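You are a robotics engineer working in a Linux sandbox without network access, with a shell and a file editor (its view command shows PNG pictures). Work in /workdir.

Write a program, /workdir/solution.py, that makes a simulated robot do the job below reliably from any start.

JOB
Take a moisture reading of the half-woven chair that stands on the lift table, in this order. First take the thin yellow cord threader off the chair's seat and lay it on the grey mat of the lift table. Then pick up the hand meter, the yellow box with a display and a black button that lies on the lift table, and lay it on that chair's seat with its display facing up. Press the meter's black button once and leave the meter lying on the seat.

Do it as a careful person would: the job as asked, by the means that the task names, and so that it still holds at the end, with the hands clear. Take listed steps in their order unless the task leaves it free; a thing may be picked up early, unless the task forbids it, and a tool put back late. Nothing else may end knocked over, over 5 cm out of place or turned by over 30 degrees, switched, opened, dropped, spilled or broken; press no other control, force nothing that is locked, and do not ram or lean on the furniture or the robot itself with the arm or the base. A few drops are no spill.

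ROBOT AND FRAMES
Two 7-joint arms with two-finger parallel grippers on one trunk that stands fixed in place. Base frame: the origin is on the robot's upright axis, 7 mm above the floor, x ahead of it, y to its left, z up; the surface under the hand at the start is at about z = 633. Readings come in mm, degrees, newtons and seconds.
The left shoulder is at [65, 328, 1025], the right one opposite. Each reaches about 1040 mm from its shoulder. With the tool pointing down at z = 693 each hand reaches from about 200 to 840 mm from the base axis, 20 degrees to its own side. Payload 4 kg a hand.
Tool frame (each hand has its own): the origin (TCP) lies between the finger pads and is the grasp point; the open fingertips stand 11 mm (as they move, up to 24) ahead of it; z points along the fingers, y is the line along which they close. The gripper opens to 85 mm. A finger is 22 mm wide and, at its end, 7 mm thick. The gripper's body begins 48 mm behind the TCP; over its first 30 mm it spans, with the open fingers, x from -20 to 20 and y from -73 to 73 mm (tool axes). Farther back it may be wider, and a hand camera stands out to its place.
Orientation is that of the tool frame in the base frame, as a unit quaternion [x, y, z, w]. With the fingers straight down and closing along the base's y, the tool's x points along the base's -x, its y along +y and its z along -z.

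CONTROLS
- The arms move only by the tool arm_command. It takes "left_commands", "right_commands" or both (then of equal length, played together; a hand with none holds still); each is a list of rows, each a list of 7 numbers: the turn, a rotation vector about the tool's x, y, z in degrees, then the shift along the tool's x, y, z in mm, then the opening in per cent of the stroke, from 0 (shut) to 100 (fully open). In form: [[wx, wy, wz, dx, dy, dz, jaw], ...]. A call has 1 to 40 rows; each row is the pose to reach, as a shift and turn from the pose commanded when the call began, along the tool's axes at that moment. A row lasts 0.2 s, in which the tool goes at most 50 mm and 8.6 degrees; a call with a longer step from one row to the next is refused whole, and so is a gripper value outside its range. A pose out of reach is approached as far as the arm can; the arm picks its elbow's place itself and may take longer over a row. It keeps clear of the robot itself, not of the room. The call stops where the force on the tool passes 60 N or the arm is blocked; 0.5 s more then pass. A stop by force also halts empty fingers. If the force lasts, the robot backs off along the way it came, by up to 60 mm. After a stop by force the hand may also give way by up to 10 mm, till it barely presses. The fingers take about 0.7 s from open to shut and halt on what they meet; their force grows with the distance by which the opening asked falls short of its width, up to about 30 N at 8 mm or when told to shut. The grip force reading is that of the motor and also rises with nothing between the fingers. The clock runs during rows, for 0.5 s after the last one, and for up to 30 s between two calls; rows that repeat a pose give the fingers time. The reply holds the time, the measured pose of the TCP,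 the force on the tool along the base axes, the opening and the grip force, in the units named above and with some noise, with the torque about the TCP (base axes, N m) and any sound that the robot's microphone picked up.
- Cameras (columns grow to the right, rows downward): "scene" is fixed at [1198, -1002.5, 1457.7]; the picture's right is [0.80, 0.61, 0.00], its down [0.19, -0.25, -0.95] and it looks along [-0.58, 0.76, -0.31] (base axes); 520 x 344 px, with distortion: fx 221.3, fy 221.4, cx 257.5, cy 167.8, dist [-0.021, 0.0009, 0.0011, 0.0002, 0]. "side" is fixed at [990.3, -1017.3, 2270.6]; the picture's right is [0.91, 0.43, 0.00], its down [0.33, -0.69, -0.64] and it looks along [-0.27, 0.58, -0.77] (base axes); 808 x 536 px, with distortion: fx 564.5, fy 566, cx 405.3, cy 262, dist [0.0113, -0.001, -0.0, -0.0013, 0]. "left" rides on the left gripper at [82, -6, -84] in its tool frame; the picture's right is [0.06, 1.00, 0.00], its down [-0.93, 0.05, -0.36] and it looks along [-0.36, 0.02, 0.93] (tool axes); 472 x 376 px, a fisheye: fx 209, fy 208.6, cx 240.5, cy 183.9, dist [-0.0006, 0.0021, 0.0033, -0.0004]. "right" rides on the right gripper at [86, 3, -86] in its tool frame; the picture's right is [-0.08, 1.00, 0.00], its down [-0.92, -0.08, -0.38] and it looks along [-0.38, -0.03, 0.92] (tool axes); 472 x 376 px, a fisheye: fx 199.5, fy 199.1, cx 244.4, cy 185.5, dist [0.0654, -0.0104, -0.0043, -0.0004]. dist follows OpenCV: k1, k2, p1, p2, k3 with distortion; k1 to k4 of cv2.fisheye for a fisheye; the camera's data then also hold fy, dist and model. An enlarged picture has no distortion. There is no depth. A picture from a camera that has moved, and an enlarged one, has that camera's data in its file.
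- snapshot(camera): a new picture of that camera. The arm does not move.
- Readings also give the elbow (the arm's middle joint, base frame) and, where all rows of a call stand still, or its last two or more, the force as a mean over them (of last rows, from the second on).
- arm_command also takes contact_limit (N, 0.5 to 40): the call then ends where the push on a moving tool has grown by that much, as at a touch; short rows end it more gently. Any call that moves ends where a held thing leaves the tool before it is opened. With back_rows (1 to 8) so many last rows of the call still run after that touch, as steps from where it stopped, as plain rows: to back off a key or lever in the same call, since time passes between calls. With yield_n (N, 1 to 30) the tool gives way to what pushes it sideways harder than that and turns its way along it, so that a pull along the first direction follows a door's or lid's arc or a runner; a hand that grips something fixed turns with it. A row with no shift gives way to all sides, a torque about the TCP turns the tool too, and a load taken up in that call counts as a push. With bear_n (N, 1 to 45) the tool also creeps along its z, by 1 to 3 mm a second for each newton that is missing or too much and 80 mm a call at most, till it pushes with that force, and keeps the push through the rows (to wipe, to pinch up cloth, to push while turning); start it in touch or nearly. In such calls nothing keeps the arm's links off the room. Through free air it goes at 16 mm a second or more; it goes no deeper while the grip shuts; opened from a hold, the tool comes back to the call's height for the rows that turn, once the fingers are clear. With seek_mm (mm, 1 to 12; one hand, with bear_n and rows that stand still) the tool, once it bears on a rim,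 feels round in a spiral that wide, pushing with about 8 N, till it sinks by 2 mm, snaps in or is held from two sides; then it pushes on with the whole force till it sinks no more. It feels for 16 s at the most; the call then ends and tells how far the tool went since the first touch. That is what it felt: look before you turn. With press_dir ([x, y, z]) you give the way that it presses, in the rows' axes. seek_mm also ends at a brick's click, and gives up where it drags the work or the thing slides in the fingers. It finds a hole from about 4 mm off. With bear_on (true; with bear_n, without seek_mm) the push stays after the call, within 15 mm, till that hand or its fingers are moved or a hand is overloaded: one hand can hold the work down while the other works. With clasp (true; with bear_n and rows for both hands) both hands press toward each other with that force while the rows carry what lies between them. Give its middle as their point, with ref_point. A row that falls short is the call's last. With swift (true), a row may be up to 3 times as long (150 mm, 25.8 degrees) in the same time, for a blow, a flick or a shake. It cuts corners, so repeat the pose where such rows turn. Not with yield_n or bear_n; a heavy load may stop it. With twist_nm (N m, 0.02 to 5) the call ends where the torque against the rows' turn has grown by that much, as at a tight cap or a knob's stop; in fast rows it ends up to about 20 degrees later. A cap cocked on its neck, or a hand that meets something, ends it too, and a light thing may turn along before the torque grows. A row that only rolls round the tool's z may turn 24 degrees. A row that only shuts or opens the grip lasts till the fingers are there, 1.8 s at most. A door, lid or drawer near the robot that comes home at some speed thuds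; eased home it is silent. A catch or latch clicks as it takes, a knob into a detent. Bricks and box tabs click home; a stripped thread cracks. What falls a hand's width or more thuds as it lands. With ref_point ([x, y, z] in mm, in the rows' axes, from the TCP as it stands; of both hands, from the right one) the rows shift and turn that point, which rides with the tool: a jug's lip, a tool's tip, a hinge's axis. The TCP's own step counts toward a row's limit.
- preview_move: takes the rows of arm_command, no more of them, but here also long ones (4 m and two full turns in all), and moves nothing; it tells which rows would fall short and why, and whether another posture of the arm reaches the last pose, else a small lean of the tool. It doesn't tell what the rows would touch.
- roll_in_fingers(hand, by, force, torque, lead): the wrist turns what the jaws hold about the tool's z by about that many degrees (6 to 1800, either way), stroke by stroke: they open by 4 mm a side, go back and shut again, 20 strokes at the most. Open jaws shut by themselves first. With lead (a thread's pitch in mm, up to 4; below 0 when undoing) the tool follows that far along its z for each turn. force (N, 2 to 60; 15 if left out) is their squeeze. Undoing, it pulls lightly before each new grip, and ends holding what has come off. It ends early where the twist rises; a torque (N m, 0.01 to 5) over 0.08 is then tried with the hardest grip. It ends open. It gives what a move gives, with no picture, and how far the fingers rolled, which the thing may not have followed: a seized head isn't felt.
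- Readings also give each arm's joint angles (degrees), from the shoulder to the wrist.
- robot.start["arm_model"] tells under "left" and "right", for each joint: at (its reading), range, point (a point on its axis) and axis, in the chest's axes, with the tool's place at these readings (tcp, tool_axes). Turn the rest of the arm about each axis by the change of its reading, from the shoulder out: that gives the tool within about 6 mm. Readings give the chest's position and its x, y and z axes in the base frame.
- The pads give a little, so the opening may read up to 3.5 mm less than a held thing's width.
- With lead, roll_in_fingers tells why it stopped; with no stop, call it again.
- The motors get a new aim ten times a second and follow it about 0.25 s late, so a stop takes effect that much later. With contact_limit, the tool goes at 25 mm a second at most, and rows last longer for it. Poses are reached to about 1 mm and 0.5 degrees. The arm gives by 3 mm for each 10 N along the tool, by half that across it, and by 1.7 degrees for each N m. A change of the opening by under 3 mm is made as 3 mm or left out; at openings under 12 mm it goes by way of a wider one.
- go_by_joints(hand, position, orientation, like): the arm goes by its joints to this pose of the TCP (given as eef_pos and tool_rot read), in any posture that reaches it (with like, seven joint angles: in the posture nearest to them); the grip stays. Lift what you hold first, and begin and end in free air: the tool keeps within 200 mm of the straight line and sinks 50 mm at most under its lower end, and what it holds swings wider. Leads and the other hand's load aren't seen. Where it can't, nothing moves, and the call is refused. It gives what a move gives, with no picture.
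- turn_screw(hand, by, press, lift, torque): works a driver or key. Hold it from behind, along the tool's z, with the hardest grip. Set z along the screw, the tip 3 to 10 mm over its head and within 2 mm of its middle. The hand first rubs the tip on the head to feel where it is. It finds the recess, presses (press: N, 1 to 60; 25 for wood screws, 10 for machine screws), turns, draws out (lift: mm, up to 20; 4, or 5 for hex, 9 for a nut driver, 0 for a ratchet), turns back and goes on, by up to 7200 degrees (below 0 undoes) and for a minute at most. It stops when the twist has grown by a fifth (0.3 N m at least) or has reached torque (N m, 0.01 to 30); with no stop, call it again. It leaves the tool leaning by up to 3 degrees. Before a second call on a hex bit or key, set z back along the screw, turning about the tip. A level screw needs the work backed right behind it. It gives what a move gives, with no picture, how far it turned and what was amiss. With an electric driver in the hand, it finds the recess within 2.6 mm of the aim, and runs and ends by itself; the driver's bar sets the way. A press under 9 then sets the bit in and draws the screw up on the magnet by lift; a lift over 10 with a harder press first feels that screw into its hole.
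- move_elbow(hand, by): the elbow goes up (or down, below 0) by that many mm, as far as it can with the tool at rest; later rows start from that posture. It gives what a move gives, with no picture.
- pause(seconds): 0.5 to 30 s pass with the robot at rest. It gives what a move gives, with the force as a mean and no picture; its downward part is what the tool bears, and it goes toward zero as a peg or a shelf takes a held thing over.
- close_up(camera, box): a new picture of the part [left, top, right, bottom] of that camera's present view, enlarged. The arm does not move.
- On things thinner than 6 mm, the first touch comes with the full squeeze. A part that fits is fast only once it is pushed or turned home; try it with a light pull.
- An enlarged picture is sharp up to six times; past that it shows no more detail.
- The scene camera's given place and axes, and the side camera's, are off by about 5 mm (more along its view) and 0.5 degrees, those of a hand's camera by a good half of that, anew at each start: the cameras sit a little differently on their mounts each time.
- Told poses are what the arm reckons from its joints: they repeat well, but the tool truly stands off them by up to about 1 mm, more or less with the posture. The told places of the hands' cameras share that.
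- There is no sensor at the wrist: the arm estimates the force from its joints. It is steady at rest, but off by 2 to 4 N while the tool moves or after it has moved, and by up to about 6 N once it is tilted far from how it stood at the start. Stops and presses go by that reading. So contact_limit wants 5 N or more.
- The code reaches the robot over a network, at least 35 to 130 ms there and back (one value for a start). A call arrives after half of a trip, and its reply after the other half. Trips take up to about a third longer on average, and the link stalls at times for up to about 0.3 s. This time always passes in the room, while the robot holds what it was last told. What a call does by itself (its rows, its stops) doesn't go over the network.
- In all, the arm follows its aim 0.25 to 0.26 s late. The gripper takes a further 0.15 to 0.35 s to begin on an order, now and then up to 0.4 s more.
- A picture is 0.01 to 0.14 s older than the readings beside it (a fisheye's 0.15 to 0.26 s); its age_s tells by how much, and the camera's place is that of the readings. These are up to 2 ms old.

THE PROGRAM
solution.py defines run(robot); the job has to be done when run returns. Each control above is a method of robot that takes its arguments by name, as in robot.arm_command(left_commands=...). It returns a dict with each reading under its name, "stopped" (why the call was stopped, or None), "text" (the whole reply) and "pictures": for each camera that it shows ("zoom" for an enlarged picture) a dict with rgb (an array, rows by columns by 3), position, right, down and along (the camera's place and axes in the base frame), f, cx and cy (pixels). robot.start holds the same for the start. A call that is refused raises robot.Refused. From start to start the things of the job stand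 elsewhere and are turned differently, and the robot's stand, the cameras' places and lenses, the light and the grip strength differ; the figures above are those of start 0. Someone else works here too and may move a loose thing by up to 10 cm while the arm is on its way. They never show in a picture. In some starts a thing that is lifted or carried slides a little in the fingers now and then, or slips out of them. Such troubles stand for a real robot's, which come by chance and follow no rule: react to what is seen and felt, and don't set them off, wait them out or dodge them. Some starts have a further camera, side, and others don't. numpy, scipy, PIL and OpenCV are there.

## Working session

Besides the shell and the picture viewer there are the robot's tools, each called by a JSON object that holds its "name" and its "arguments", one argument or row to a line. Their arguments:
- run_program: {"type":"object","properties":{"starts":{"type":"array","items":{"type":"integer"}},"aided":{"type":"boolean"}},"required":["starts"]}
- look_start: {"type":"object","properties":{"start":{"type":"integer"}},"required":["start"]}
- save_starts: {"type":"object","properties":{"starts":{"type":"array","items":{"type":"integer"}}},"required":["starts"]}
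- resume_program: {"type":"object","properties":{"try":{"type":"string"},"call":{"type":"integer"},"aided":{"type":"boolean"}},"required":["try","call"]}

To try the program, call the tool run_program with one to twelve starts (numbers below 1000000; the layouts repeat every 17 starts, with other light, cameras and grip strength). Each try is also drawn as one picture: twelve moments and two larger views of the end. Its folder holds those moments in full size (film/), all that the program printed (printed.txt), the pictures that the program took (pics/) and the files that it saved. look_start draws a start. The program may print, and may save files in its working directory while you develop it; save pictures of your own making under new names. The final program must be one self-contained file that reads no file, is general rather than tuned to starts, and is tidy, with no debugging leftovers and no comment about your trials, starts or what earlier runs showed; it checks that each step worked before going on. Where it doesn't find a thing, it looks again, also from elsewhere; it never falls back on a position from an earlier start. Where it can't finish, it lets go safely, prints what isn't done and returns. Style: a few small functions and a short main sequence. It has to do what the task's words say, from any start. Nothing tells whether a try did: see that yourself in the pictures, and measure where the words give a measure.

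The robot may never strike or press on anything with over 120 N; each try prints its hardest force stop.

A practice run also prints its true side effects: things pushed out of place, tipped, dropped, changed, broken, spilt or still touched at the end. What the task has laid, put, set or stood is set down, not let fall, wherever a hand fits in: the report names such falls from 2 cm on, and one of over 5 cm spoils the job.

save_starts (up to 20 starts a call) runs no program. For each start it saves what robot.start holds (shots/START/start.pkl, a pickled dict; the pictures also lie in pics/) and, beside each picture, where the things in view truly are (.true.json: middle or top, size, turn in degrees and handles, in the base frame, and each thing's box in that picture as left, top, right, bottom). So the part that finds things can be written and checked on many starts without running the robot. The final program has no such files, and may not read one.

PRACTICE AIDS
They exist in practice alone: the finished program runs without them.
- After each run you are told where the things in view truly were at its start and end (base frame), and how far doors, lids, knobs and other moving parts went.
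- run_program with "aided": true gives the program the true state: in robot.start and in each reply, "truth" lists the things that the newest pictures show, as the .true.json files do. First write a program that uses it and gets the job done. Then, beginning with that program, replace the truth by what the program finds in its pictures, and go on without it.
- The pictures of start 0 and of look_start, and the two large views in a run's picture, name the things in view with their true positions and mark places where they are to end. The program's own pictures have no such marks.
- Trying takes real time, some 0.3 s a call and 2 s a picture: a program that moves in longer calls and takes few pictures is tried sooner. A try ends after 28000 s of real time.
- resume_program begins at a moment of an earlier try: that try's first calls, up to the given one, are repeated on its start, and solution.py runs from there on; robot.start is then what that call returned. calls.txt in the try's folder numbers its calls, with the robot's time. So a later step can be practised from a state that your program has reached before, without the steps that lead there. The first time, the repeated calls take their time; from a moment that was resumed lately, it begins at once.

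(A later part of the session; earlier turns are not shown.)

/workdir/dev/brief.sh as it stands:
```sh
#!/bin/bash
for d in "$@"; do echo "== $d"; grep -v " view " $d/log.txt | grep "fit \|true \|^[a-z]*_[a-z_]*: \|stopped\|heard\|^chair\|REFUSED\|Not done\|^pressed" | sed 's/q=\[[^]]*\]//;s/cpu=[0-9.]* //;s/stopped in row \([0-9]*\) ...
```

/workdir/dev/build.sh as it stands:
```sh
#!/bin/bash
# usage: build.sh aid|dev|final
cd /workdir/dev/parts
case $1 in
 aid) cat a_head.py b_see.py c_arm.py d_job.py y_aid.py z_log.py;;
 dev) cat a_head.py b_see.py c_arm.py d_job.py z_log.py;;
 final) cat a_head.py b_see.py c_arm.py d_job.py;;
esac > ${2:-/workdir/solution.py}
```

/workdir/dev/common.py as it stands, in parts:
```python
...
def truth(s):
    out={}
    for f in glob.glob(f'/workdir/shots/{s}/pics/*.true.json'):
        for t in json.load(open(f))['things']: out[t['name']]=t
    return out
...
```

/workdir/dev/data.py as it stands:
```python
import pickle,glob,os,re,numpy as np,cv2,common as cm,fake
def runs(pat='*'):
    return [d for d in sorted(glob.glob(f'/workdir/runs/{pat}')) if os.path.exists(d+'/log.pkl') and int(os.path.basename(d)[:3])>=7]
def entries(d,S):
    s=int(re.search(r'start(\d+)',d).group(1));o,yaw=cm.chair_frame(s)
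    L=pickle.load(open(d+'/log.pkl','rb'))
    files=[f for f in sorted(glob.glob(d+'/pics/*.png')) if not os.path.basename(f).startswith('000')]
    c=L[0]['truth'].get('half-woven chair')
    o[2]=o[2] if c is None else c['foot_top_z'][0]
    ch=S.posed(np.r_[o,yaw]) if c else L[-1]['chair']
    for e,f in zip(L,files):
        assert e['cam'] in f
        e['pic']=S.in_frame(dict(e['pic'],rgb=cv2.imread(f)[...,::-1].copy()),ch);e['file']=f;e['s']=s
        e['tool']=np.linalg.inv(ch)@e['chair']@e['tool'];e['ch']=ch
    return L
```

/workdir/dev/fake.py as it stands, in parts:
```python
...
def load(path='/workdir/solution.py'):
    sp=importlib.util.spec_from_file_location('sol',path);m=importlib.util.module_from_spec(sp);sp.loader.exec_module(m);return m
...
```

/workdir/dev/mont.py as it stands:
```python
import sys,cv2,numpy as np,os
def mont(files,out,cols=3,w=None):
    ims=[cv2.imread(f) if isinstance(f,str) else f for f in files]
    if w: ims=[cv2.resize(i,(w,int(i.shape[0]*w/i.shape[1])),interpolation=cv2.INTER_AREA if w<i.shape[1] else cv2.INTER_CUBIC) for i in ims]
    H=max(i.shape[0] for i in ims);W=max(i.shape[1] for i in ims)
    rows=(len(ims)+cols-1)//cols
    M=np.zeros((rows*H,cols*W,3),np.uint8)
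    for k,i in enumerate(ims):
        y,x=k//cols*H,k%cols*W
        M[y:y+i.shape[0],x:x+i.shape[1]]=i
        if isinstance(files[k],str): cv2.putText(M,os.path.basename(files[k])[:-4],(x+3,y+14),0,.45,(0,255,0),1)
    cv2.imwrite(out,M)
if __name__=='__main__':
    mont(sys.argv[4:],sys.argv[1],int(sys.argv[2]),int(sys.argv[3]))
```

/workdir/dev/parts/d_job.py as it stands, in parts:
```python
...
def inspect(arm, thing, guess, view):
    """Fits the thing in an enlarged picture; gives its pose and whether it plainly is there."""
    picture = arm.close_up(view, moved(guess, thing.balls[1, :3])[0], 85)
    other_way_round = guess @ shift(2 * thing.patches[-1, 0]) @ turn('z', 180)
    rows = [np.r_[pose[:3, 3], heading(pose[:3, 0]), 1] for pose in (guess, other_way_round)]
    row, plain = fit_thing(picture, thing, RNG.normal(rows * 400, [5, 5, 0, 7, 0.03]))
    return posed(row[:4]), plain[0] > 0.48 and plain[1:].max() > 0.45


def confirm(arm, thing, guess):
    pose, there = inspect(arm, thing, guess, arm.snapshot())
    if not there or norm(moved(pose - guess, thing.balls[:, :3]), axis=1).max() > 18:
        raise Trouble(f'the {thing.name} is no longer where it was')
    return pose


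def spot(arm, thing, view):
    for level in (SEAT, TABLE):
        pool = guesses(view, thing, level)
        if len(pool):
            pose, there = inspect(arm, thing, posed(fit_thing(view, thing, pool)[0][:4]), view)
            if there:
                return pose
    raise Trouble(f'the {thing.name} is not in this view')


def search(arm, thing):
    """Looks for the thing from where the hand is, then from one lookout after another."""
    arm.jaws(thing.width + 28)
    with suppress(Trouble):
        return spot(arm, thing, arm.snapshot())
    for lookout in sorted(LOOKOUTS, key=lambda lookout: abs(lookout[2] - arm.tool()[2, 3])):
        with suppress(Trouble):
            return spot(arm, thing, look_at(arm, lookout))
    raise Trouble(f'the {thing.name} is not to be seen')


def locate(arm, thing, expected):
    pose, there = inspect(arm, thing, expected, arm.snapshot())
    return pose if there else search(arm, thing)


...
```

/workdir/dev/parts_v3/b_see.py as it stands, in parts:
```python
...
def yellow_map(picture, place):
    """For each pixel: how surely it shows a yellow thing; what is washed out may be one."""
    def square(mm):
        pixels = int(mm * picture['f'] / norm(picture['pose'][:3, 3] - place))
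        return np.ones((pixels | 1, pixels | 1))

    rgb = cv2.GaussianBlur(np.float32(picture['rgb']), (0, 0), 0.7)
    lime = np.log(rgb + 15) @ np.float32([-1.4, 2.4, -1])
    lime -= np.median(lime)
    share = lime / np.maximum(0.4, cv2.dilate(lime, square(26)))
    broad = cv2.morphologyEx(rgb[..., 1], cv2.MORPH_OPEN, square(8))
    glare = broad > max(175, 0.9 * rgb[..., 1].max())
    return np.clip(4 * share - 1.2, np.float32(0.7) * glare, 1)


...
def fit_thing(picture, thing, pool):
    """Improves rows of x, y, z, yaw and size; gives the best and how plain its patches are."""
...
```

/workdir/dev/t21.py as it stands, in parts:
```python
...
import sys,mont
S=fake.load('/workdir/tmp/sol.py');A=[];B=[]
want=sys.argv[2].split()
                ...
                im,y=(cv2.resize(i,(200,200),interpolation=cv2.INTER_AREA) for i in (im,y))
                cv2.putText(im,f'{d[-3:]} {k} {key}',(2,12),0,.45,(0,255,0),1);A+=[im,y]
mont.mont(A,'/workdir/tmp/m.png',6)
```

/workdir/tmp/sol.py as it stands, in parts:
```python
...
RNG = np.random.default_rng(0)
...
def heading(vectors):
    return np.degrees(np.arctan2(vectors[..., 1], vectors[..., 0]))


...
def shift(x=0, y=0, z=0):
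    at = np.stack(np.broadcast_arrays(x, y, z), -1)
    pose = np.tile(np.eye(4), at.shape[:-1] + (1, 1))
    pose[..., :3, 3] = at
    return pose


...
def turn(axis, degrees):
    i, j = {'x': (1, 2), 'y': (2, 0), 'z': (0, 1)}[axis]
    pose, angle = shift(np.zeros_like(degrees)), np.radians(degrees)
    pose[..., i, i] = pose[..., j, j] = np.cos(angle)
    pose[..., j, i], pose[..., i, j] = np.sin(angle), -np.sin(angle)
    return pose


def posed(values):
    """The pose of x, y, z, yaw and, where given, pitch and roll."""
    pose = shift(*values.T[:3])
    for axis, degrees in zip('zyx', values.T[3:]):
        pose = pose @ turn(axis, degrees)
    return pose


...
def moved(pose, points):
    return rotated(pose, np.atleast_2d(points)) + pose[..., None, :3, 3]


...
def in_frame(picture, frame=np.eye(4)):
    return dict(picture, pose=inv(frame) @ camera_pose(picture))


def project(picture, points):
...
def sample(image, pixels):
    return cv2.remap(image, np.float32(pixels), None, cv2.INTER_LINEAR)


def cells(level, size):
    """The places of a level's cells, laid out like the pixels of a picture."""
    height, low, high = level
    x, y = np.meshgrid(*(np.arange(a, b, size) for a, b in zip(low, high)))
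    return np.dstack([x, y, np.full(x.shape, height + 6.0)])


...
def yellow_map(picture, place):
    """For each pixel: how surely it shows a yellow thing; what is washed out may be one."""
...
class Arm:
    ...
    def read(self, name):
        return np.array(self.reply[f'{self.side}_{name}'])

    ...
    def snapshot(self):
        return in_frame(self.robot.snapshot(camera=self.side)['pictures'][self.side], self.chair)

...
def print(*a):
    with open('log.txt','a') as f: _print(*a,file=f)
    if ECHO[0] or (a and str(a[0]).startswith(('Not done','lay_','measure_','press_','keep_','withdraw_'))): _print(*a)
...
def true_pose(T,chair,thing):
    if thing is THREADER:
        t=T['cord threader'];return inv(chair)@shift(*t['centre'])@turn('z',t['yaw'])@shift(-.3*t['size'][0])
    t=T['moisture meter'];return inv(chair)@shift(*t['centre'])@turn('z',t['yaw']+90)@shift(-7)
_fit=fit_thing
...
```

{"name": "run_program", "arguments": {
  "starts": [227,228,230,233,236,224,235,237]
}}

```text
start 227: the program ran to its end; ended at 146 s after 107 calls; force stops 0; side effects: none; picture: runs/015_start227/film.png
truly, at the start (base frame, mm): cord threader middle [802.0, -305.0, 1084.0], turned -127.0 degrees; lift table mat top [605.0, -196.0, 635.0], turned -141.0 degrees; moisture meter middle [445.0, -546.0, 648.0], turned 125.0 degrees; half-woven chair middle [670.0, -257.0, 1031.0], turned -138.0 degrees; moisture meter read button middle [459.0, -537.0, 667.0], slid to -0.0 (shut 0.0, open 4.0); dark tie cord middle [356.0, -403.0, 790.0]
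truly, at the end (base frame, mm): cord threader middle [451.0, -407.0, 643.0], turned -57.0 degrees; lift table mat top [605.0, -196.0, 635.0], turned -141.0 degrees; moisture meter middle [577.0, -326.0, 1087.0], turned 132.0 degrees; half-woven chair middle [670.0, -257.0, 1031.0], turned -138.0 degrees; moisture meter read button middle [589.0, -315.0, 1106.0], slid to -0.0 (shut 0.0, open 4.0); dark tie cord middle [356.0, -403.0, 790.0]
truly, parts that move: moisture meter read button slides from 0 (shut) to 4 (open) mm: -0 at the start, -0 to 4 on the way, -0 at the end; blue pliers handle turns from 0 (shut) to 110 (open) degrees: 62 at the start, 62 to 62 on the way, 62 at the end; air stapler trigger slides from 0 (shut) to 6 (open) mm: -0 at the start, -0 to -0 on the way, -0 at the end; lift table platform slides from -200 (shut) to 120 (open) mm: -0 at the start, -0 to -0 on the way, -0 at the end; lift table outer arms turns from -30 (shut) to 25 (open) degrees: -0 at the start, -0 to -0 on the way, -0 at the end; lift table release valve turns from 0 (shut) to 90 (open) degrees: 0 at the start, 0 to 0 on the way, 0 at the end; lift table pump pedal turns from 0 (shut) to 30 (open) degrees: -0 at the start, -0 to -0 on the way, -0 at the end

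start 228: the program ran to its end; ended at 210 s after 158 calls; force stops 0; side effects: none; picture: runs/015_start228/film.png
truly, at the start (base frame, mm): cord threader middle [775.0, -288.0, 1080.0], turned -125.0 degrees; lift table mat top [575.0, -185.0, 632.0], turned -139.0 degrees; moisture meter middle [460.0, -559.0, 645.0], turned 52.0 degrees; half-woven chair middle [642.0, -244.0, 1027.0], turned -137.0 degrees; moisture meter read button middle [474.0, -569.0, 663.0], slid to -0.0 (shut 0.0, open 4.0); dark tie cord middle [332.0, -399.0, 786.0]
truly, at the end (base frame, mm): cord threader middle [427.0, -397.0, 639.0], turned -50.0 degrees; lift table mat top [575.0, -185.0, 632.0], turned -139.0 degrees; moisture meter middle [560.0, -302.0, 1084.0], turned -46.0 degrees; half-woven chair middle [642.0, -244.0, 1027.0], turned -137.0 degrees; moisture meter read button middle [548.0, -314.0, 1102.0], slid to -0.0 (shut 0.0, open 4.0); dark tie cord middle [332.0, -399.0, 786.0]
truly, parts that move: moisture meter read button slides from 0 (shut) to 4 (open) mm: -0 at the start, -0 to 4 on the way, -0 at the end; blue pliers handle turns from 0 (shut) to 110 (open) degrees: 62 at the start, 62 to 62 on the way, 62 at the end; air stapler trigger slides from 0 (shut) to 6 (open) mm: -0 at the start, -0 to -0 on the way, -0 at the end; lift table platform slides from -200 (shut) to 120 (open) mm: -0 at the start, -0 to -0 on the way, -0 at the end; lift table outer arms turns from -30 (shut) to 25 (open) degrees: -0 at the start, -0 to -0 on the way, -0 at the end; lift table inner arms turns from -60 (shut) to 50 (open) degrees: -0 at the start, -0 to -0 on the way, -0 at the end
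lay_threader_on_mat: the cord threader is no longer where it was
lay_threader_on_mat: the cord threader is no longer where it was
lay_meter_on_seat: the meter is no longer where it was
lay_meter_on_seat: the meter has not stayed in the fingers

start 230: the program ran to its end; ended at 157 s after 109 calls; force stops 0; side effects: none; picture: runs/015_start230/film.png
truly, at the start (base frame, mm): cord threader middle [813.0, -231.0, 1090.0], turned -120.0 degrees; lift table mat top [605.0, -147.0, 642.0], turned -134.0 degrees; moisture meter middle [526.0, -545.0, 655.0], turned 37.0 degrees; half-woven chair middle [677.0, -200.0, 1037.0], turned -131.0 degrees; moisture meter read button middle [536.0, -559.0, 674.0], slid to -0.0 (shut 0.0, open 4.0); dark tie cord middle [382.0, -383.0, 796.0]
truly, at the end (base frame, mm): cord threader middle [476.0, -370.0, 649.0], turned -42.0 degrees; lift table mat top [605.0, -147.0, 642.0], turned -134.0 degrees; moisture meter middle [601.0, -264.0, 1094.0], turned -41.0 degrees; half-woven chair middle [677.0, -200.0, 1037.0], turned -131.0 degrees; moisture meter read button middle [590.0, -276.0, 1113.0], slid to -0.0 (shut 0.0, open 4.0); dark tie cord middle [382.0, -383.0, 796.0]
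truly, parts that move: moisture meter read button slides from 0 (shut) to 4 (open) mm: -0 at the start, -0 to 4 on the way, -0 at the end; floor lamp head turns from -70 (shut) to 50 (open) degrees: 0 at the start, 0 to 0 on the way, 0 at the end; blue pliers handle turns from 0 (shut) to 110 (open) degrees: 62 at the start, 62 to 62 on the way, 62 at the end; air stapler trigger slides from 0 (shut) to 6 (open) mm: -0 at the start, -0 to -0 on the way, -0 at the end; lift table platform slides from -200 (shut) to 120 (open) mm: -0 at the start, -0 to -0 on the way, -0 at the end; lift table outer arms turns from -30 (shut) to 25 (open) degrees: -0 at the start, -0 to -0 on the way, -0 at the end; lift table inner arms turns from -60 (shut) to 50 (open) degrees: -0 at the start, -0 to -0 on the way, -0 at the end; lift table pump pedal turns from 0 (shut) to 30 (open) degrees: -0 at the start, -0 to -0 on the way, -0 at the end

start 233: the program ran to its end; ended at 152 s after 103 calls; force stops 0; side effects: none; picture: runs/015_start233/film.png
truly, at the start (base frame, mm): cord threader middle [798.0, -140.0, 1088.0], turned -116.0 degrees; lift table mat top [585.0, -72.0, 639.0], turned -130.0 degrees; moisture meter middle [568.0, -486.0, 652.0], turned -50.0 degrees; half-woven chair middle [661.0, -119.0, 1035.0], turned -127.0 degrees; dark tie cord middle [380.0, -323.0, 794.0]
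truly, at the end (base frame, mm): cord threader middle [476.0, -298.0, 647.0], turned -45.0 degrees; lift table mat top [585.0, -72.0, 639.0], turned -130.0 degrees; moisture meter middle [591.0, -186.0, 1091.0], turned -37.0 degrees; half-woven chair middle [661.0, -119.0, 1035.0], turned -127.0 degrees; moisture meter read button middle [581.0, -200.0, 1110.0], slid to -0.0 (shut 0.0, open 4.0); dark tie cord middle [380.0, -323.0, 794.0]
truly, parts that move: moisture meter read button slides from 0 (shut) to 4 (open) mm: -0 at the start, -0 to 4 on the way, -0 at the end; blue pliers handle turns from 0 (shut) to 110 (open) degrees: 62 at the start, 62 to 62 on the way, 62 at the end; air stapler trigger slides from 0 (shut) to 6 (open) mm: -0 at the start, -0 to -0 on the way, -0 at the end; lift table platform slides from -200 (shut) to 120 (open) mm: -0 at the start, -0 to -0 on the way, -0 at the end; lift table outer arms turns from -30 (shut) to 25 (open) degrees: -0 at the start, -0 to -0 on the way, -0 at the end; lift table release valve turns from 0 (shut) to 90 (open) degrees: 0 at the start, 0 to 0 on the way, 0 at the end

start 236: the program ran to its end; ended at 143 s after 107 calls; force stops 0; side effects: none; picture: runs/015_start236/film.png
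truly, at the start (base frame, mm): cord threader middle [810.0, -346.0, 1080.0], turned -125.0 degrees; lift table mat top [609.0, -244.0, 632.0], turned -139.0 degrees; moisture meter middle [457.0, -602.0, 645.0], turned 130.0 degrees; half-woven chair middle [677.0, -303.0, 1027.0], turned -136.0 degrees; moisture meter read button middle [470.0, -591.0, 663.0], slid to -0.0 (shut 0.0, open 4.0); dark tie cord middle [368.0, -460.0, 786.0]
truly, at the end (base frame, mm): cord threader middle [467.0, -448.0, 639.0], turned -67.0 degrees; lift table mat top [609.0, -244.0, 632.0], turned -139.0 degrees; moisture meter middle [584.0, -372.0, 1084.0], turned 133.0 degrees; half-woven chair middle [677.0, -303.0, 1027.0], turned -136.0 degrees; moisture meter read button middle [597.0, -361.0, 1102.0], slid to -0.0 (shut 0.0, open 4.0); dark tie cord middle [368.0, -460.0, 786.0]
truly, parts that move: moisture meter read button slides from 0 (shut) to 4 (open) mm: -0 at the start, -0 to 3.7 on the way, -0 at the end; blue pliers handle turns from 0 (shut) to 110 (open) degrees: 62 at the start, 62 to 62 on the way, 62 at the end; air stapler trigger slides from 0 (shut) to 6 (open) mm: -0 at the start, -0 to -0 on the way, -0 at the end; lift table platform slides from -200 (shut) to 120 (open) mm: -0 at the start, -0 to -0 on the way, -0 at the end; lift table outer arms turns from -30 (shut) to 25 (open) degrees: -0 at the start, -0 to -0 on the way, -0 at the end; lift table release valve turns from 0 (shut) to 90 (open) degrees: 0 at the start, 0 to 0 on the way, 0 at the end; lift table pump pedal turns from 0 (shut) to 30 (open) degrees: -0 at the start, -0 to -0 on the way, -0 at the end

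start 224: the program ran to its end; ended at 163 s after 105 calls; force stops 0; side effects: none; picture: runs/015_start224/film.png
truly, at the start (base frame, mm): cord threader middle [879.0, 434.0, 1097.0], turned -161.0 degrees; lift table mat top [778.0, 635.0, 649.0], turned -175.0 degrees; moisture meter middle [452.0, 398.0, 662.0], turned 10.0 degrees; half-woven chair middle [797.0, 548.0, 1044.0], turned -173.0 degrees; moisture meter read button middle [455.0, 381.0, 680.0], slid to -0.0 (shut 0.0, open 4.0); dark tie cord middle [455.0, 605.0, 803.0]
truly, at the end (base frame, mm): cord threader middle [539.0, 548.0, 656.0], turned -96.0 degrees; lift table mat top [778.0, 635.0, 649.0], turned -175.0 degrees; moisture meter middle [682.0, 541.0, 1101.0], turned 97.0 degrees; half-woven chair middle [797.0, 548.0, 1044.0], turned -173.0 degrees; moisture meter read button middle [699.0, 543.0, 1119.0], slid to -0.0 (shut 0.0, open 4.0); dark tie cord middle [455.0, 605.0, 803.0]
truly, parts that move: moisture meter read button slides from 0 (shut) to 4 (open) mm: -0 at the start, -0 to 4 on the way, -0 at the end; blue pliers handle turns from 0 (shut) to 110 (open) degrees: 62 at the start, 62 to 62 on the way, 62 at the end; air stapler trigger slides from 0 (shut) to 6 (open) mm: -0 at the start, -0 to -0 on the way, -0 at the end; lift table platform slides from -200 (shut) to 120 (open) mm: -0 at the start, -0 to -0 on the way, -0 at the end; lift table outer arms turns from -30 (shut) to 25 (open) degrees: -0 at the start, -0 to -0 on the way, -0 at the end; lift table inner arms turns from -60 (shut) to 50 (open) degrees: -0 at the start, -0 to -0 on the way, -0 at the end; lift table pump pedal turns from 0 (shut) to 30 (open) degrees: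 -0 at the start, -0 to -0 on the way, -0 at the end

start 235: the program ran to its end; ended at 151 s after 105 calls; force stops 0; side effects: none; picture: runs/015_start235/film.png
truly, at the start (base frame, mm): cord threader middle [903.0, 301.0, 1097.0], turned -167.0 degrees; lift table mat top [822.0, 510.0, 648.0], turned 179.0 degrees; moisture meter middle [502.0, 300.0, 661.0], turned 149.0 degrees; half-woven chair middle [833.0, 422.0, 1043.0], turned -178.0 degrees; moisture meter read button middle [510.0, 315.0, 679.0], slid to -0.0 (shut 0.0, open 4.0); dark tie cord middle [498.0, 513.0, 802.0]
truly, at the end (base frame, mm): cord threader middle [575.0, 447.0, 656.0], turned -89.0 degrees; lift table mat top [822.0, 510.0, 648.0], turned 179.0 degrees; moisture meter middle [718.0, 426.0, 1100.0], turned 92.0 degrees; half-woven chair middle [833.0, 422.0, 1043.0], turned -178.0 degrees; moisture meter read button middle [735.0, 427.0, 1118.0], slid to -0.0 (shut 0.0, open 4.0); dark tie cord middle [498.0, 513.0, 802.0]
truly, parts that move: moisture meter read button slides from 0 (shut) to 4 (open) mm: -0 at the start, -0 to 4 on the way, -0 at the end; blue pliers handle turns from 0 (shut) to 110 (open) degrees: 62 at the start, 62 to 62 on the way, 62 at the end; air stapler trigger slides from 0 (shut) to 6 (open) mm: -0 at the start, -0 to -0 on the way, -0 at the end; lift table platform slides from -200 (shut) to 120 (open) mm: -0 at the start, -0 to -0 on the way, -0 at the end; lift table outer arms turns from -30 (shut) to 25 (open) degrees: -0 at the start, -0 to -0 on the way, -0 at the end; lift table inner arms turns from -60 (shut) to 50 (open) degrees: -0 at the start, -0 to -0 on the way, -0 at the end; lift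 table pump pedal turns from 0 (shut) to 30 (open) degrees: -0 at the start, -0 to -0 on the way, -0 at the end

start 237: the program ran to its end; ended at 159 s after 131 calls; force stops 0; side effects: none; picture: runs/015_start237/film.png
truly, at the start (base frame, mm): cord threader middle [819.0, -247.0, 1083.0], turned -121.0 degrees; lift table mat top [611.0, -161.0, 634.0], turned -134.0 degrees; moisture meter middle [526.0, -574.0, 647.0], turned 50.0 degrees; half-woven chair middle [683.0, -214.0, 1029.0], turned -132.0 degrees; moisture meter read button middle [539.0, -585.0, 665.0], slid to -0.0 (shut 0.0, open 4.0); dark tie cord middle [386.0, -394.0, 788.0]
truly, at the end (base frame, mm): cord threader middle [819.0, -247.0, 1083.0], turned -121.0 degrees; lift table mat top [611.0, -161.0, 634.0], turned -134.0 degrees; moisture meter middle [526.0, -574.0, 647.0], turned 50.0 degrees; half-woven chair middle [683.0, -214.0, 1029.0], turned -132.0 degrees; moisture meter read button middle [539.0, -585.0, 665.0], slid to -0.0 (shut 0.0, open 4.0); dark tie cord middle [386.0, -394.0, 788.0]
truly, parts that move: moisture meter read button slides from 0 (shut) to 4 (open) mm: -0 at the start, -0 to -0 on the way, -0 at the end; air stapler trigger slides from 0 (shut) to 6 (open) mm: -0 at the start, -0 to -0 on the way, -0 at the end; blue pliers handle turns from 0 (shut) to 110 (open) degrees: 62 at the start, 62 to 62 on the way, 62 at the end; lift table platform slides from -200 (shut) to 120 (open) mm: -0 at the start, -0 to -0 on the way, -0 at the end
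lay_threader_on_mat: the cord threader is no longer where it was
lay_threader_on_mat: the cord threader is no longer where it was
lay_threader_on_mat: the cord threader is no longer where it was
lay_threader_on_mat: the cord threader is not to be seen
lay_threader_on_mat: the cord threader is no longer where it was
lay_threader_on_mat: the cord threader is no longer where it was
Not done: lay threader on mat, lay meter on seat, press button, keep meter on seat
```

```bash
cd /workdir/dev && ./build.sh dev /workdir/tmp/sol.py; W=90 ./brief.sh ../runs/015_start237 | head -12;  W=90 ./brief.sh ../runs/015_start228 | head -34 | sed 's/ err//'; cat > t22.py <<'E'
from data import *
import sys,mont
S=fake.load('/workdir/tmp/sol.py');A=[]
for arg in sys.argv[1:]:
    pat,idx=arg.split(':');d=runs(pat)[0]
    L=[e for e in entries(d,S) if e['cam']=='zoom' and 'fit' in e]
    for k in map(int,idx.split(',')):
        e=L[k];key=e['tag'][0]+'%d/%d'%(e['plain'][0]*100,e['plain'][1:].max()*100)
        th=S.METER if e['tag']=='meter' else S.THREADER;P=S.posed(e['fit'][:4])
        im=e['pic']['rgb'][...,::-1].copy();y=np.uint8(np.dstack([S.yellow_map(e['pic'],P[:3,3])*255]*3))
        for p in th.patches*e['fit'][4]:
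            c=np.array([(p[0]+a*p[2],b*p[3],p[1]) for a,b in ((1,1),(1,-1),(-1,-1),(-1,1))])
            cv2.polylines(y,[S.project(e['pic'],S.moved(P,c)).astype(np.int32)],True,(0,0,255),1)
        im,y=(cv2.resize(i,(280,280),interpolation=cv2.INTER_AREA) for i in (im,y))
        cv2.putText(im,f'{d[-3:]} {k} {key}',(2,12),0,.45,(0,255,0),1);A+=[im,y]
mont.mont(A,'/workdir/tmp/m.png',4)
E
python3 t22.py '015*237:0,1,2,3' '015*228:1,2'
```

```text
== ../runs/015_start237
12 t=26.2 arm_c p=[104.3 -7.4 468.8] z=[-15. 9. -98.] gap=0.0 F=[-1.2 0. -0.5] touch
 fit thr [-90.8 120.5 446. 9.8] 0.98 [59 81] err 
 fit thr [-89.1 120.7 446. 10.4] 0.94 [46 78] err 
lay_threader_on_mat: the thr is no longer where it was
 fit thr [-89.1 121.4 446. 10.1] 0.94 [42 77] err 
 fit thr [ 44.8 318.3 6. 10.5] 0.98 [38 51] err 
 fit thr [-91.4 119. 446. 10.5] 0.95 [54 76] err 
 fit thr [-89.5 121.1 446. 10.3] 0.93 [45 77] err 
lay_threader_on_mat: the thr is no longer where it was
 fit thr [-89.2 121.3 446. 10.1] 0.94 [46 78] err 
 fit thr [ 47.1 319.9 6. 10.6] 0.96 [38 51] err 
== ../runs/015_start228
12 t=27.9 arm_c p=[103.9 -8.5 466.7] z=[-16. 5. -99.] gap=0.0 F=[-0.4 0.3 1.5] touch
 fit thr [-94. 125. 446. 9.2] 1.06 [45 81] 
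 fit thr [-94.9 123.1 446. 10.1] 1.00 [53 76] 
 fit thr [-88.7 126.1 446. 9.4] 0.96 [47 78] 
lay_threader_on_mat: the thr is no longer where it was
 fit thr [-89.1 124.9 446. 10.1] 0.97 [47 78] 
 fit thr [-54.8 328.7 6. -2.3] 0.91 [50 7] 
 fit thr [-93.2 125.6 446. 9.5] 1.04 [54 81] 
 fit thr [-91.3 125.5 446. 9.9] 1.04 [46 74] 
lay_threader_on_mat: the thr is no longer where it was
 fit thr [-95.9 124.2 446. 9.9] 1.02 [72 73] 
 fit thr [-91.5 124.9 446. 9.8] 1.05 [51 74] 
 fit thr [-94.6 124.4 446. 9.8] 1.01 [62 65] 
47 t=61.4 arm_c p=[-90.6 114.1 467.7] z=[-58. 50. -64.] gap=50.8 F=[-0.5 0.4 1.3] touch
51 t=67.4 arm_c p=[-90.4 114.4 467.1] z=[-58. 51. -64.] gap=35.6 F=[0. 0.4 0.8] touch
 fit thr [-68.3 100.2 506.5 -17.6] 0.95 [73 40] 
67 t=99.3 arm_c p=[261.9 -65.5 43.7] z=[-13. -69. -71.] gap=23.2 F=[0.8 0. 3.7] touch
68 t=100.6 arm_c p=[261.7 -66.1 42.1] z=[-13. -69. -71.] gap=23.2 F=[ 0.9 -0.4 1.5] touch
 fit thr [259.9 -73.5 6. 85.8] 1.06 [87 74] 
 fit meter [253.5 -68.3 13. -12.4] 0.91 [19 18 19] 
 fit meter [351.6 105.7 13. -81.9] 0.98 [79 80 74] 
 fit meter [351.5 107. 13. -82.2] 1.02 [83 61 72] 
 fit meter [355.9 76.5 13. -67.9] 0.97 [20 9 10] 
lay_meter_on_seat: the meter is no longer where it was
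 fit meter [327.6 56.9 13. -82.8] 1.00 [77 52 78] 
 fit meter [327.6 58.9 13. -82.9] 1.01 [83 66 68] 
 fit meter [326.7 60.5 13. -82.9] 1.01 [79 63 67] 
107 t=143.5 arm_c p=[328. 50. 57.6] z=[ 3. -17. -99.] gap=36.0 F=[ 0. 0.4 -0.1] stopped in
lay_meter_on_seat: the meter has not stayed in the fingers
 fit meter [320.7 57.3 13. -93.1] 1.00 [84 66 70] 
 fit meter [320.9 57.9 13. -93.3] 1.01 [83 65 69] 
 fit meter [320.1 58.4 13. -93.5] 1.02 [78 65 67] 
 fit meter [319.8 65.9 96.6 -93.1] 1.02 [69 47 65] 
```

View /workdir/tmp/m.png

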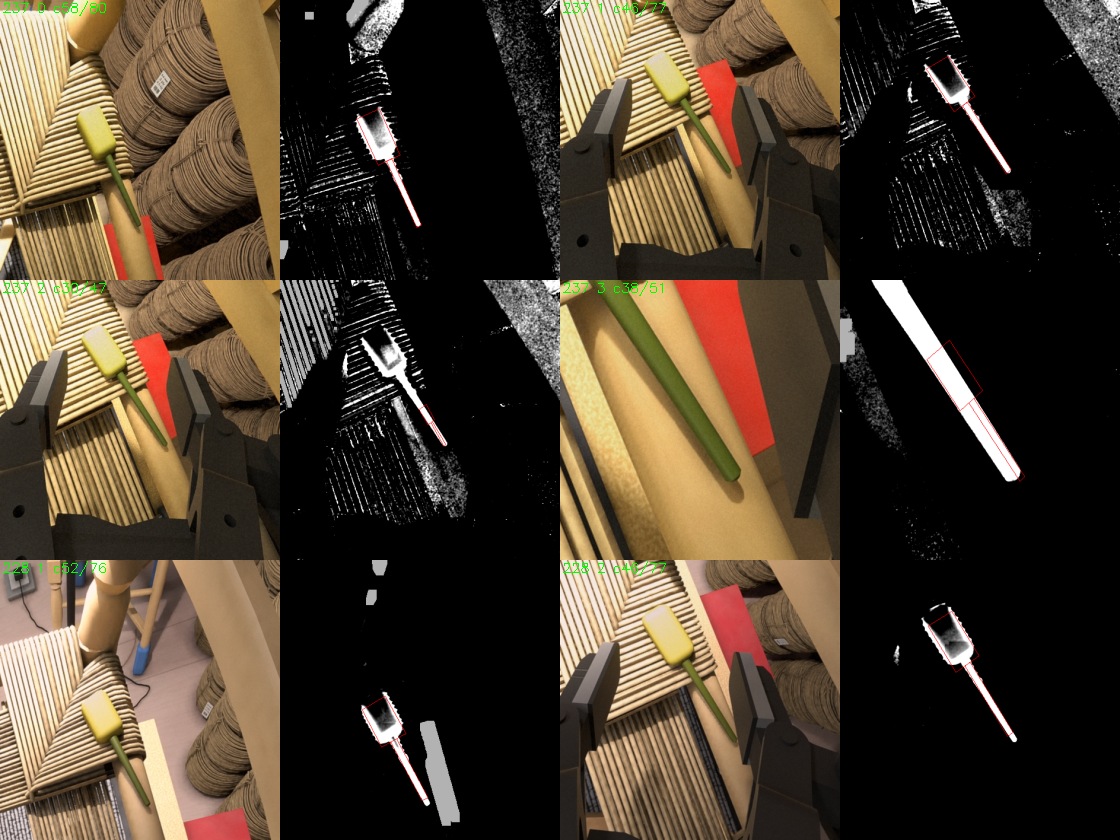

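```bash
cd /workdir/dev && cat > mkset.py <<'E'
from data import *
S=fake.load('/workdir/tmp/sol.py');out=[]
for d in runs('*'):
    try: E=entries(d,S)
    except AssertionError: continue
    if int(os.path.basename(d)[:3])<9: continue
    for k,e in enumerate(E):
        if e['cam']!='zoom' or 'fit' not in e: continue
        th='t' if 'thr' in e['tag'] else 'm';fit=np.array(e['fit'])[:4]
        T=S.true_pose(cm.truth(e['s']%17),e['ch'],S.THREADER);px=S.project(e['pic'],S.moved(T,[(-20,0,0),(80,0,0)]));h,w=e['pic']['rgb'].shape[:2]
        before=not any('thr' in x['tag'] and 'fit' in x and x['fit'][2]>480 for x in E[:k+1])
        seen=before and (px>5).all() and (px<[w-5,h-5]).all()
        kind='seat' if th=='t' and seen else 'hand' if e['gap']<(30 if th=='t' else 55) else 'other'
        row=np.r_[T[:3,3],S.heading(T[:3,0])] if kind=='seat' else fit
        if kind!='seat': e['pic']=S.in_frame(e['pic'],e['chair'])
        out.append(dict(name=f"{os.path.basename(d).replace('_start','s')}:{k}",th=th,kind=kind,row=row,file=e['file'],pic={a:b for a,b in e['pic'].items() if a!='rgb'},plain=e.get('plain')))
pickle.dump(out,open('/workdir/tmp/set.pkl','wb'))
import collections;print(collections.Counter((o['th'],o['kind']) for o in out),E[-1]['pic']['rgb'].shape)
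E
sed -i "s/o,yaw=cm.chair_frame(s)$/o,yaw=cm.chair_frame(s%17)/" data.py; python3 mkset.py; cat > t23.py <<'E'
from data import *
import mont
S=fake.load('/workdir/tmp/sol.py');D=pickle.load(open('/workdir/tmp/set.pkl','rb'))
def pic(o): return dict(o['pic'],rgb=cv2.imread(o['file'])[...,::-1].copy())
def ym(g,floor):
    def yellow_map(picture, place):
        def square(mm):
            pixels = int(mm * picture['f'] / np.linalg.norm(picture['pose'][:3, 3] - place))
            return np.ones((pixels | 1, pixels | 1))
        rgb = cv2.GaussianBlur(np.float32(picture['rgb']), (0, 0), 0.7)
        lime = np.log(rgb + 15) @ np.float32([-1.4, 2.4, -1])
        lime -= np.median(lime)
        sheen = cv2.morphologyEx(rgb[..., 1], cv2.MORPH_OPEN, square(8))/max(195, rgb[..., 1].max())
        peak = np.maximum(0.4, cv2.dilate(lime, square(26)))
        share = lime / np.where(sheen>g, floor, peak)
        return np.float32(np.clip(4 * share - 1.2, 0.7 * (sheen>0.9), 1))
    return yellow_map
if __name__=='__main__':
    sel=sorted([o for o in D if o['kind']=='seat' and o['plain'] is not None and o['plain'][1]>.6 and o['plain'][0]>.2],key=lambda o:o['plain'][0]);seen={}
    for o in sel: seen.setdefault(o['name'].split(':')[0],o)
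    rows=[[],[],[]]
    for o in list(seen.values())[:10]:
        p=pic(o);T=S.posed(o['row']);px=S.project(p,S.moved(T,S.cells((-6,(-40,-35),(95,35)),0.66).transpose(1,0,2)))
        rows[0].append(S.sample(p['rgb'],px)[...,::-1])
        for r,f in zip(rows[1:],(S.yellow_map,ym(.6,.4))): r.append(np.uint8(np.dstack([S.sample(f(p,T[:3,3]),px)*255]*3)))
    mont.mont(sum(rows,[]),'/workdir/tmp/m.png',10)
E
python3 t23.py
```

```text
Counter({('m', 'other'): 385, ('t', 'seat'): 160, ('t', 'other'): 73, ('m', 'hand'): 65, ('t', 'hand'): 42}) (472, 472, 3)
```

View /workdir/tmp/m.png

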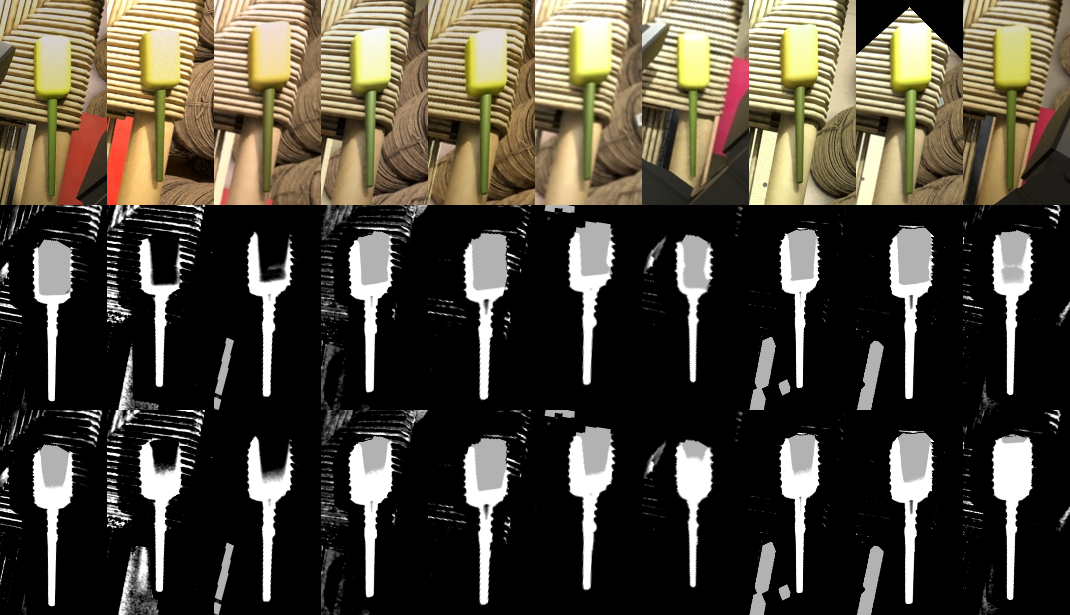

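```bash
cd /workdir/dev && cat > t24.py <<'E'
from t23 import *
R=[]
for o in D:
    if o['kind']!='seat':continue
    p=pic(o);T=S.posed(o['row']);n=int(8*p['f']/np.linalg.norm(p['pose'][:3,3]-T[:3,3]))|1
    rgb=cv2.GaussianBlur(np.float32(p['rgb']),(0,0),.7);b=cv2.morphologyEx(rgb[...,1],cv2.MORPH_OPEN,np.ones((n,n)))
    lime=np.log(rgb+15)@np.float32([-1.4,2.4,-1]);lime-=np.median(lime)
    at=lambda im,pts:S.sample(im,S.project(p,S.moved(T,pts))[None])[0]
    R.append((o['name'],at(lime,[(-5,0,7)])[0]*100,at(b,[(-5,0,7)])[0],b.max(),rgb[...,1].max(),at(b,[(50,-9,-8),(70,-10,-8)]).max(),at(b,[(0,-22,-3),(-32,0,-3)]).max()))
A=np.array([r[1:] for r in R]);low=A[:,0]<45
print(low.sum(),len(A))
for nm,v in (('handle',A[low,1]),('h/bmax',100*A[low,1]/A[low,2]),('h/max',100*A[low,1]/A[low,3]),('rail',A[:,4]),('rail/bmax',100*A[:,4]/A[:,2]),('cord/bmax',100*A[:,5]/A[:,2])): print(nm,np.percentile(v,[0,2,5,25,50,75,95,98,100]).round())
for r in R:
    if 's237' in r[0] or 's228' in r[0]: print(r[0],np.round(r[1:]).astype(int),end='; ')
E
python3 t24.py
```

```text
124 160
handle [198. 200. 206. 219. 233. 251. 254. 254. 255.]
h/bmax [ 87.  89.  90.  99. 100. 100. 100. 100. 100.]
h/max [ 85.  85.  86.  90.  98.  99. 100. 100. 100.]
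rail [ 44.  75.  90. 120. 139. 155. 181. 197. 229.]
rail/bmax [19. 36. 39. 51. 58. 65. 75. 84. 93.]
cord/bmax [26. 29. 33. 39. 46. 50. 65. 71. 97.]
015s228:3 [  4 222 245 250 189 117]; 015s228:5 [ 16 220 243 247 166 119]; 015s228:7 [ 17 210 210 236 127  98]; 015s228:9 [ 16 213 213 240 131 105]; 015s228:12 [ 16 229 253 255 164 126]; 015s228:14 [ 12 210 210 236 137 101]; 015s228:16 [ 17 234 234 255 150 109]; 015s228:18 [ 15 219 219 247 141 102]; 015s228:20 [ 16 238 254 255 171 180]; 015s237:4 [ 28 210 239 249 159  90]; 015s237:6 [ 16 209 209 243 145 100]; 015s237:8 [ 10 216 216 252 155 106]; 015s237:11 [ 16 201 220 235 154  95]; 015s237:13 [ 19 209 209 244 140  97]; 015s237:15 [ 19 223 223 255 152 108]; 015s237:18 [ 16 219 245 254 175 102]; 015s237:21 [ 31 215 215 250 163 101]; 015s237:23 [ 14 208 208 242 139  99]; 015s237:25 [  9 221 223 255 155 110]; 015s237:28 [ 15 214 240 249 162 104]; 015s237:31 [ 11 227 228 255 199 117]; 015s237:51 [ 14 228 252 255 169 119]; 015s237:54 [ 27 200 201 235 156  88]; 015s237:56 [ 18 210 210 245 142  98]; 015s237:58 [ 11 210 211 246 147 103]; 015s237:61 [ 15 220 244 255 168 103]; 015s237:63 [ 18 218 218 253 147 102]; 
```

```bash
cd /workdir/dev/parts && python3 - <<'E'
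def sub(path, old, new, count=1):
    s=open(path).read()
    assert old in s, (path, old)
    open(path,'w').write(s.replace(old,new,count))
sub('b_see.py',"""    glare = broad > max(175, 0.9 * rgb[..., 1].max())
    return np.clip(4 * share - 1.2, np.float32(0.7) * glare, 1)""","""    glare = np.clip(6 * (broad / max(200, broad.max()) - 0.74), 0, 0.7)
    return np.clip(4 * share - 1.2, glare, 1)""")
sub('d_job.py','''gives its pose and whether it plainly is there."""''','''gives its pose and how plainly it shows, 0 to 1."""''')
sub('d_job.py',"plain[0] > 0.48 and plain[1:].max() > 0.45","(plain[0] + plain[1:].max()) / 2")
sub('d_job.py',"""    pose, there = inspect(arm, thing, guess, arm.snapshot())
    if not there or norm(""","""    pose, plain = inspect(arm, thing, guess, arm.snapshot())
    if plain < 0.43 or norm(""")
sub('d_job.py',"""            pose, there = inspect(arm, thing, posed(fit_thing(view, thing, pool)[0][:4]), view)
            if there:""","""            pose, plain = inspect(arm, thing, posed(fit_thing(view, thing, pool)[0][:4]), view)
            if plain > 0.53:""")
sub('d_job.py',"""    pose, there = inspect(arm, thing, expected, arm.snapshot())
    return pose if there else search(arm, thing)""","""    with suppress(Trouble):
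        return confirm(arm, thing, expected)
    return search(arm, thing)""")
E
cd .. && ./build.sh dev /workdir/tmp/sol.py && cat > t25.py <<'E'
from t23 import *
import sys
R=[]
for o in D[int(sys.argv[1])::2]:
    th=S.THREADER if o['th']=='t' else S.METER;g=S.posed(o['row']);f=g@S.shift(2*th.patches[-1,0])@S.turn('z',180)
    rows=[np.r_[p[:3,3],S.heading(p[:3,0]),1] for p in (g,f)]
    r,pl=S._fit(pic(o),th,S.RNG.normal(rows*200,[5,5,0,7,.03]))
    R.append((o['name'],o['th'],o['kind'],o['plain'],pl,np.r_[S.moved(np.linalg.inv(g),r[:3])[0,:2],(r[3]-o['row'][3]+180)%360-180]))
pickle.dump(R,open(f'/workdir/tmp/r{sys.argv[1]}.pkl','wb'))
E
cat > t26.py <<'E'
import pickle,numpy as np
np.set_printoptions(suppress=True,precision=1,linewidth=200)
R=sum((pickle.load(open(f'/workdir/tmp/r{k}.pkl','rb')) for k in (0,1)),[])
sc=lambda p:50*(p[0]+p[1:].max())
A=[r for r in R if r[2]=='seat'];print('seat',np.percentile([sc(r[4]) for r in A],[0,1,5,50]),'err sd',np.std([r[5] for r in A],0),np.abs([r[5] for r in A]).max(0),[(r[0],(r[4]*100).round()) for r in A if sc(r[4])<62])
for t in 'tm':
    A=[r for r in R if r[2]=='other' and r[1]==t];print(t,np.histogram([sc(r[4]) for r in A],np.arange(0,101,5))[0])
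    print([(r[0],(r[4]*100).round().tolist()) for r in A if 38<sc(r[4])<62])
E
export OMP_NUM_THREADS=1; (python3 t25.py 0 & python3 t25.py 1; wait); python3 t26.py
```

```text
seat [53.1 62.3 66.6 73.3] err sd [2.9 2.5 1.6] [ 8.9  8.7 12.2] [('013s14:7', array([72., 51.])), ('015s224:7', array([65., 41.]))]
t [ 2  0  0  1  5  3  8  7  4  0  0  0  0  0  1 21 21  0  0  0]
[('015s237:9', [34.0, 52.0]), ('015s237:16', [32.0, 53.0]), ('015s237:26', [33.0, 52.0]), ('015s237:29', [28.0, 50.0]), ('015s237:33', [46.0, 33.0]), ('015s237:37', [34.0, 44.0]), ('015s237:59', [46.0, 33.0]), ('011s26:8', [38.0, 49.0]), ('012s15:4', [61.0, 18.0])]
m [  0   0   1   5  20   3   1   0   1   1   3   3   2  13  56 260  16   0   0   0]
[('010s13:15', [41.0, 0.0, 68.0]), ('013s14:34', [78.0, 35.0, 32.0]), ('013s14:47', [78.0, 36.0, 34.0]), ('013s14:93', [78.0, 38.0, 32.0]), ('010s10:17', [45.0, 1.0, 39.0]), ('012s15:19', [60.0, 13.0, 35.0]), ('013s14:57', [75.0, 33.0, 30.0]), ('013s14:70', [70.0, 31.0, 33.0])]
```

```bash
cd /workdir/dev && python3 - <<'E'
import pickle,mont,numpy as np
D={o['name']:o for o in pickle.load(open('/workdir/tmp/set.pkl','rb'))}
R=sum((pickle.load(open(f'/workdir/tmp/r{k}.pkl','rb')) for k in (0,1)),[])
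print([(r[0],r[5].round(1)) for r in R if r[2]=='seat' and abs(r[5][2])>2.5])
mont.mont([D[n]['file'] for n in ('013s14:7','015s224:7','010s13:15','012s15:19','010s10:17')],'/workdir/tmp/m.png',5,220)
E
```

```text
[('010s9:9', array([  3.8,  -0.5, -12.2])), ('010s9:13', array([  5.3,  -1.1, -11.8])), ('010s9:11', array([  5.5,  -0.9, -12.2]))]
```

View /workdir/tmp/m.png

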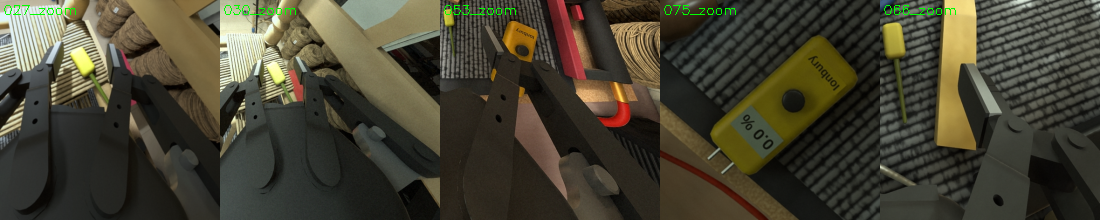

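```bash
cd /workdir/dev/parts && python3 - <<'E'
def sub(path, old, new, count=1):
    s=open(path).read()
    assert old in s, (path, old)
    open(path,'w').write(s.replace(old,new,count))
sub('d_job.py',"""    other_way_round = guess @ shift(2 * thing.patches[-1, 0]) @ turn('z', 180)
    rows = [np.r_[pose[:3, 3], heading(pose[:3, 0]), 1] for pose in (guess, other_way_round)]
    row, plain = fit_thing(picture, thing, RNG.normal(rows * 400, [5, 5, 0, 7, 0.03]))
""","""    end_for_end = shift(RNG.choice(thing.patches[:, 0], (2, 700)).sum(0)) @ turn('z', 180)
    poses = guess @ np.vstack([shift(np.zeros(300)), end_for_end])
    rows = np.c_[poses[:, :3, 3], heading(poses[:, :3, 0]), np.ones(len(poses))]
    row, plain = fit_thing(picture, thing, RNG.normal(rows, [5, 5, 0, 7, 0.03]))
""")
E
cd .. && ./build.sh dev /workdir/tmp/sol.py && ./build.sh dev && cd /workdir/tmp && PYTHONPATH=/workdir/dev python3 - <<'E'
from t23 import *
class A:
    def close_up(s,v,*a): return v
for o in D:
    if o['name'] in ('012s15:19','012s15:3','011s16:3','015s237:6'):
        print(o['name'],[round(float(S.inspect(A(),S.THREADER if o['th']=='t' else S.METER,S.posed(o['row']),pic(o))[1]),2) for _ in range(3)])
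E
```

```text
Traceback (most recent call last):
  File "<stdin>", line 1, in <module>
  File "/workdir/dev/t23.py", line 1, in <module>
    from data import *
  File "/workdir/dev/data.py", line 1, in <module>
    import pickle,glob,os,re,numpy as np,cv2,common as cm,fake
ModuleNotFoundError: No module named 'cv2'
```

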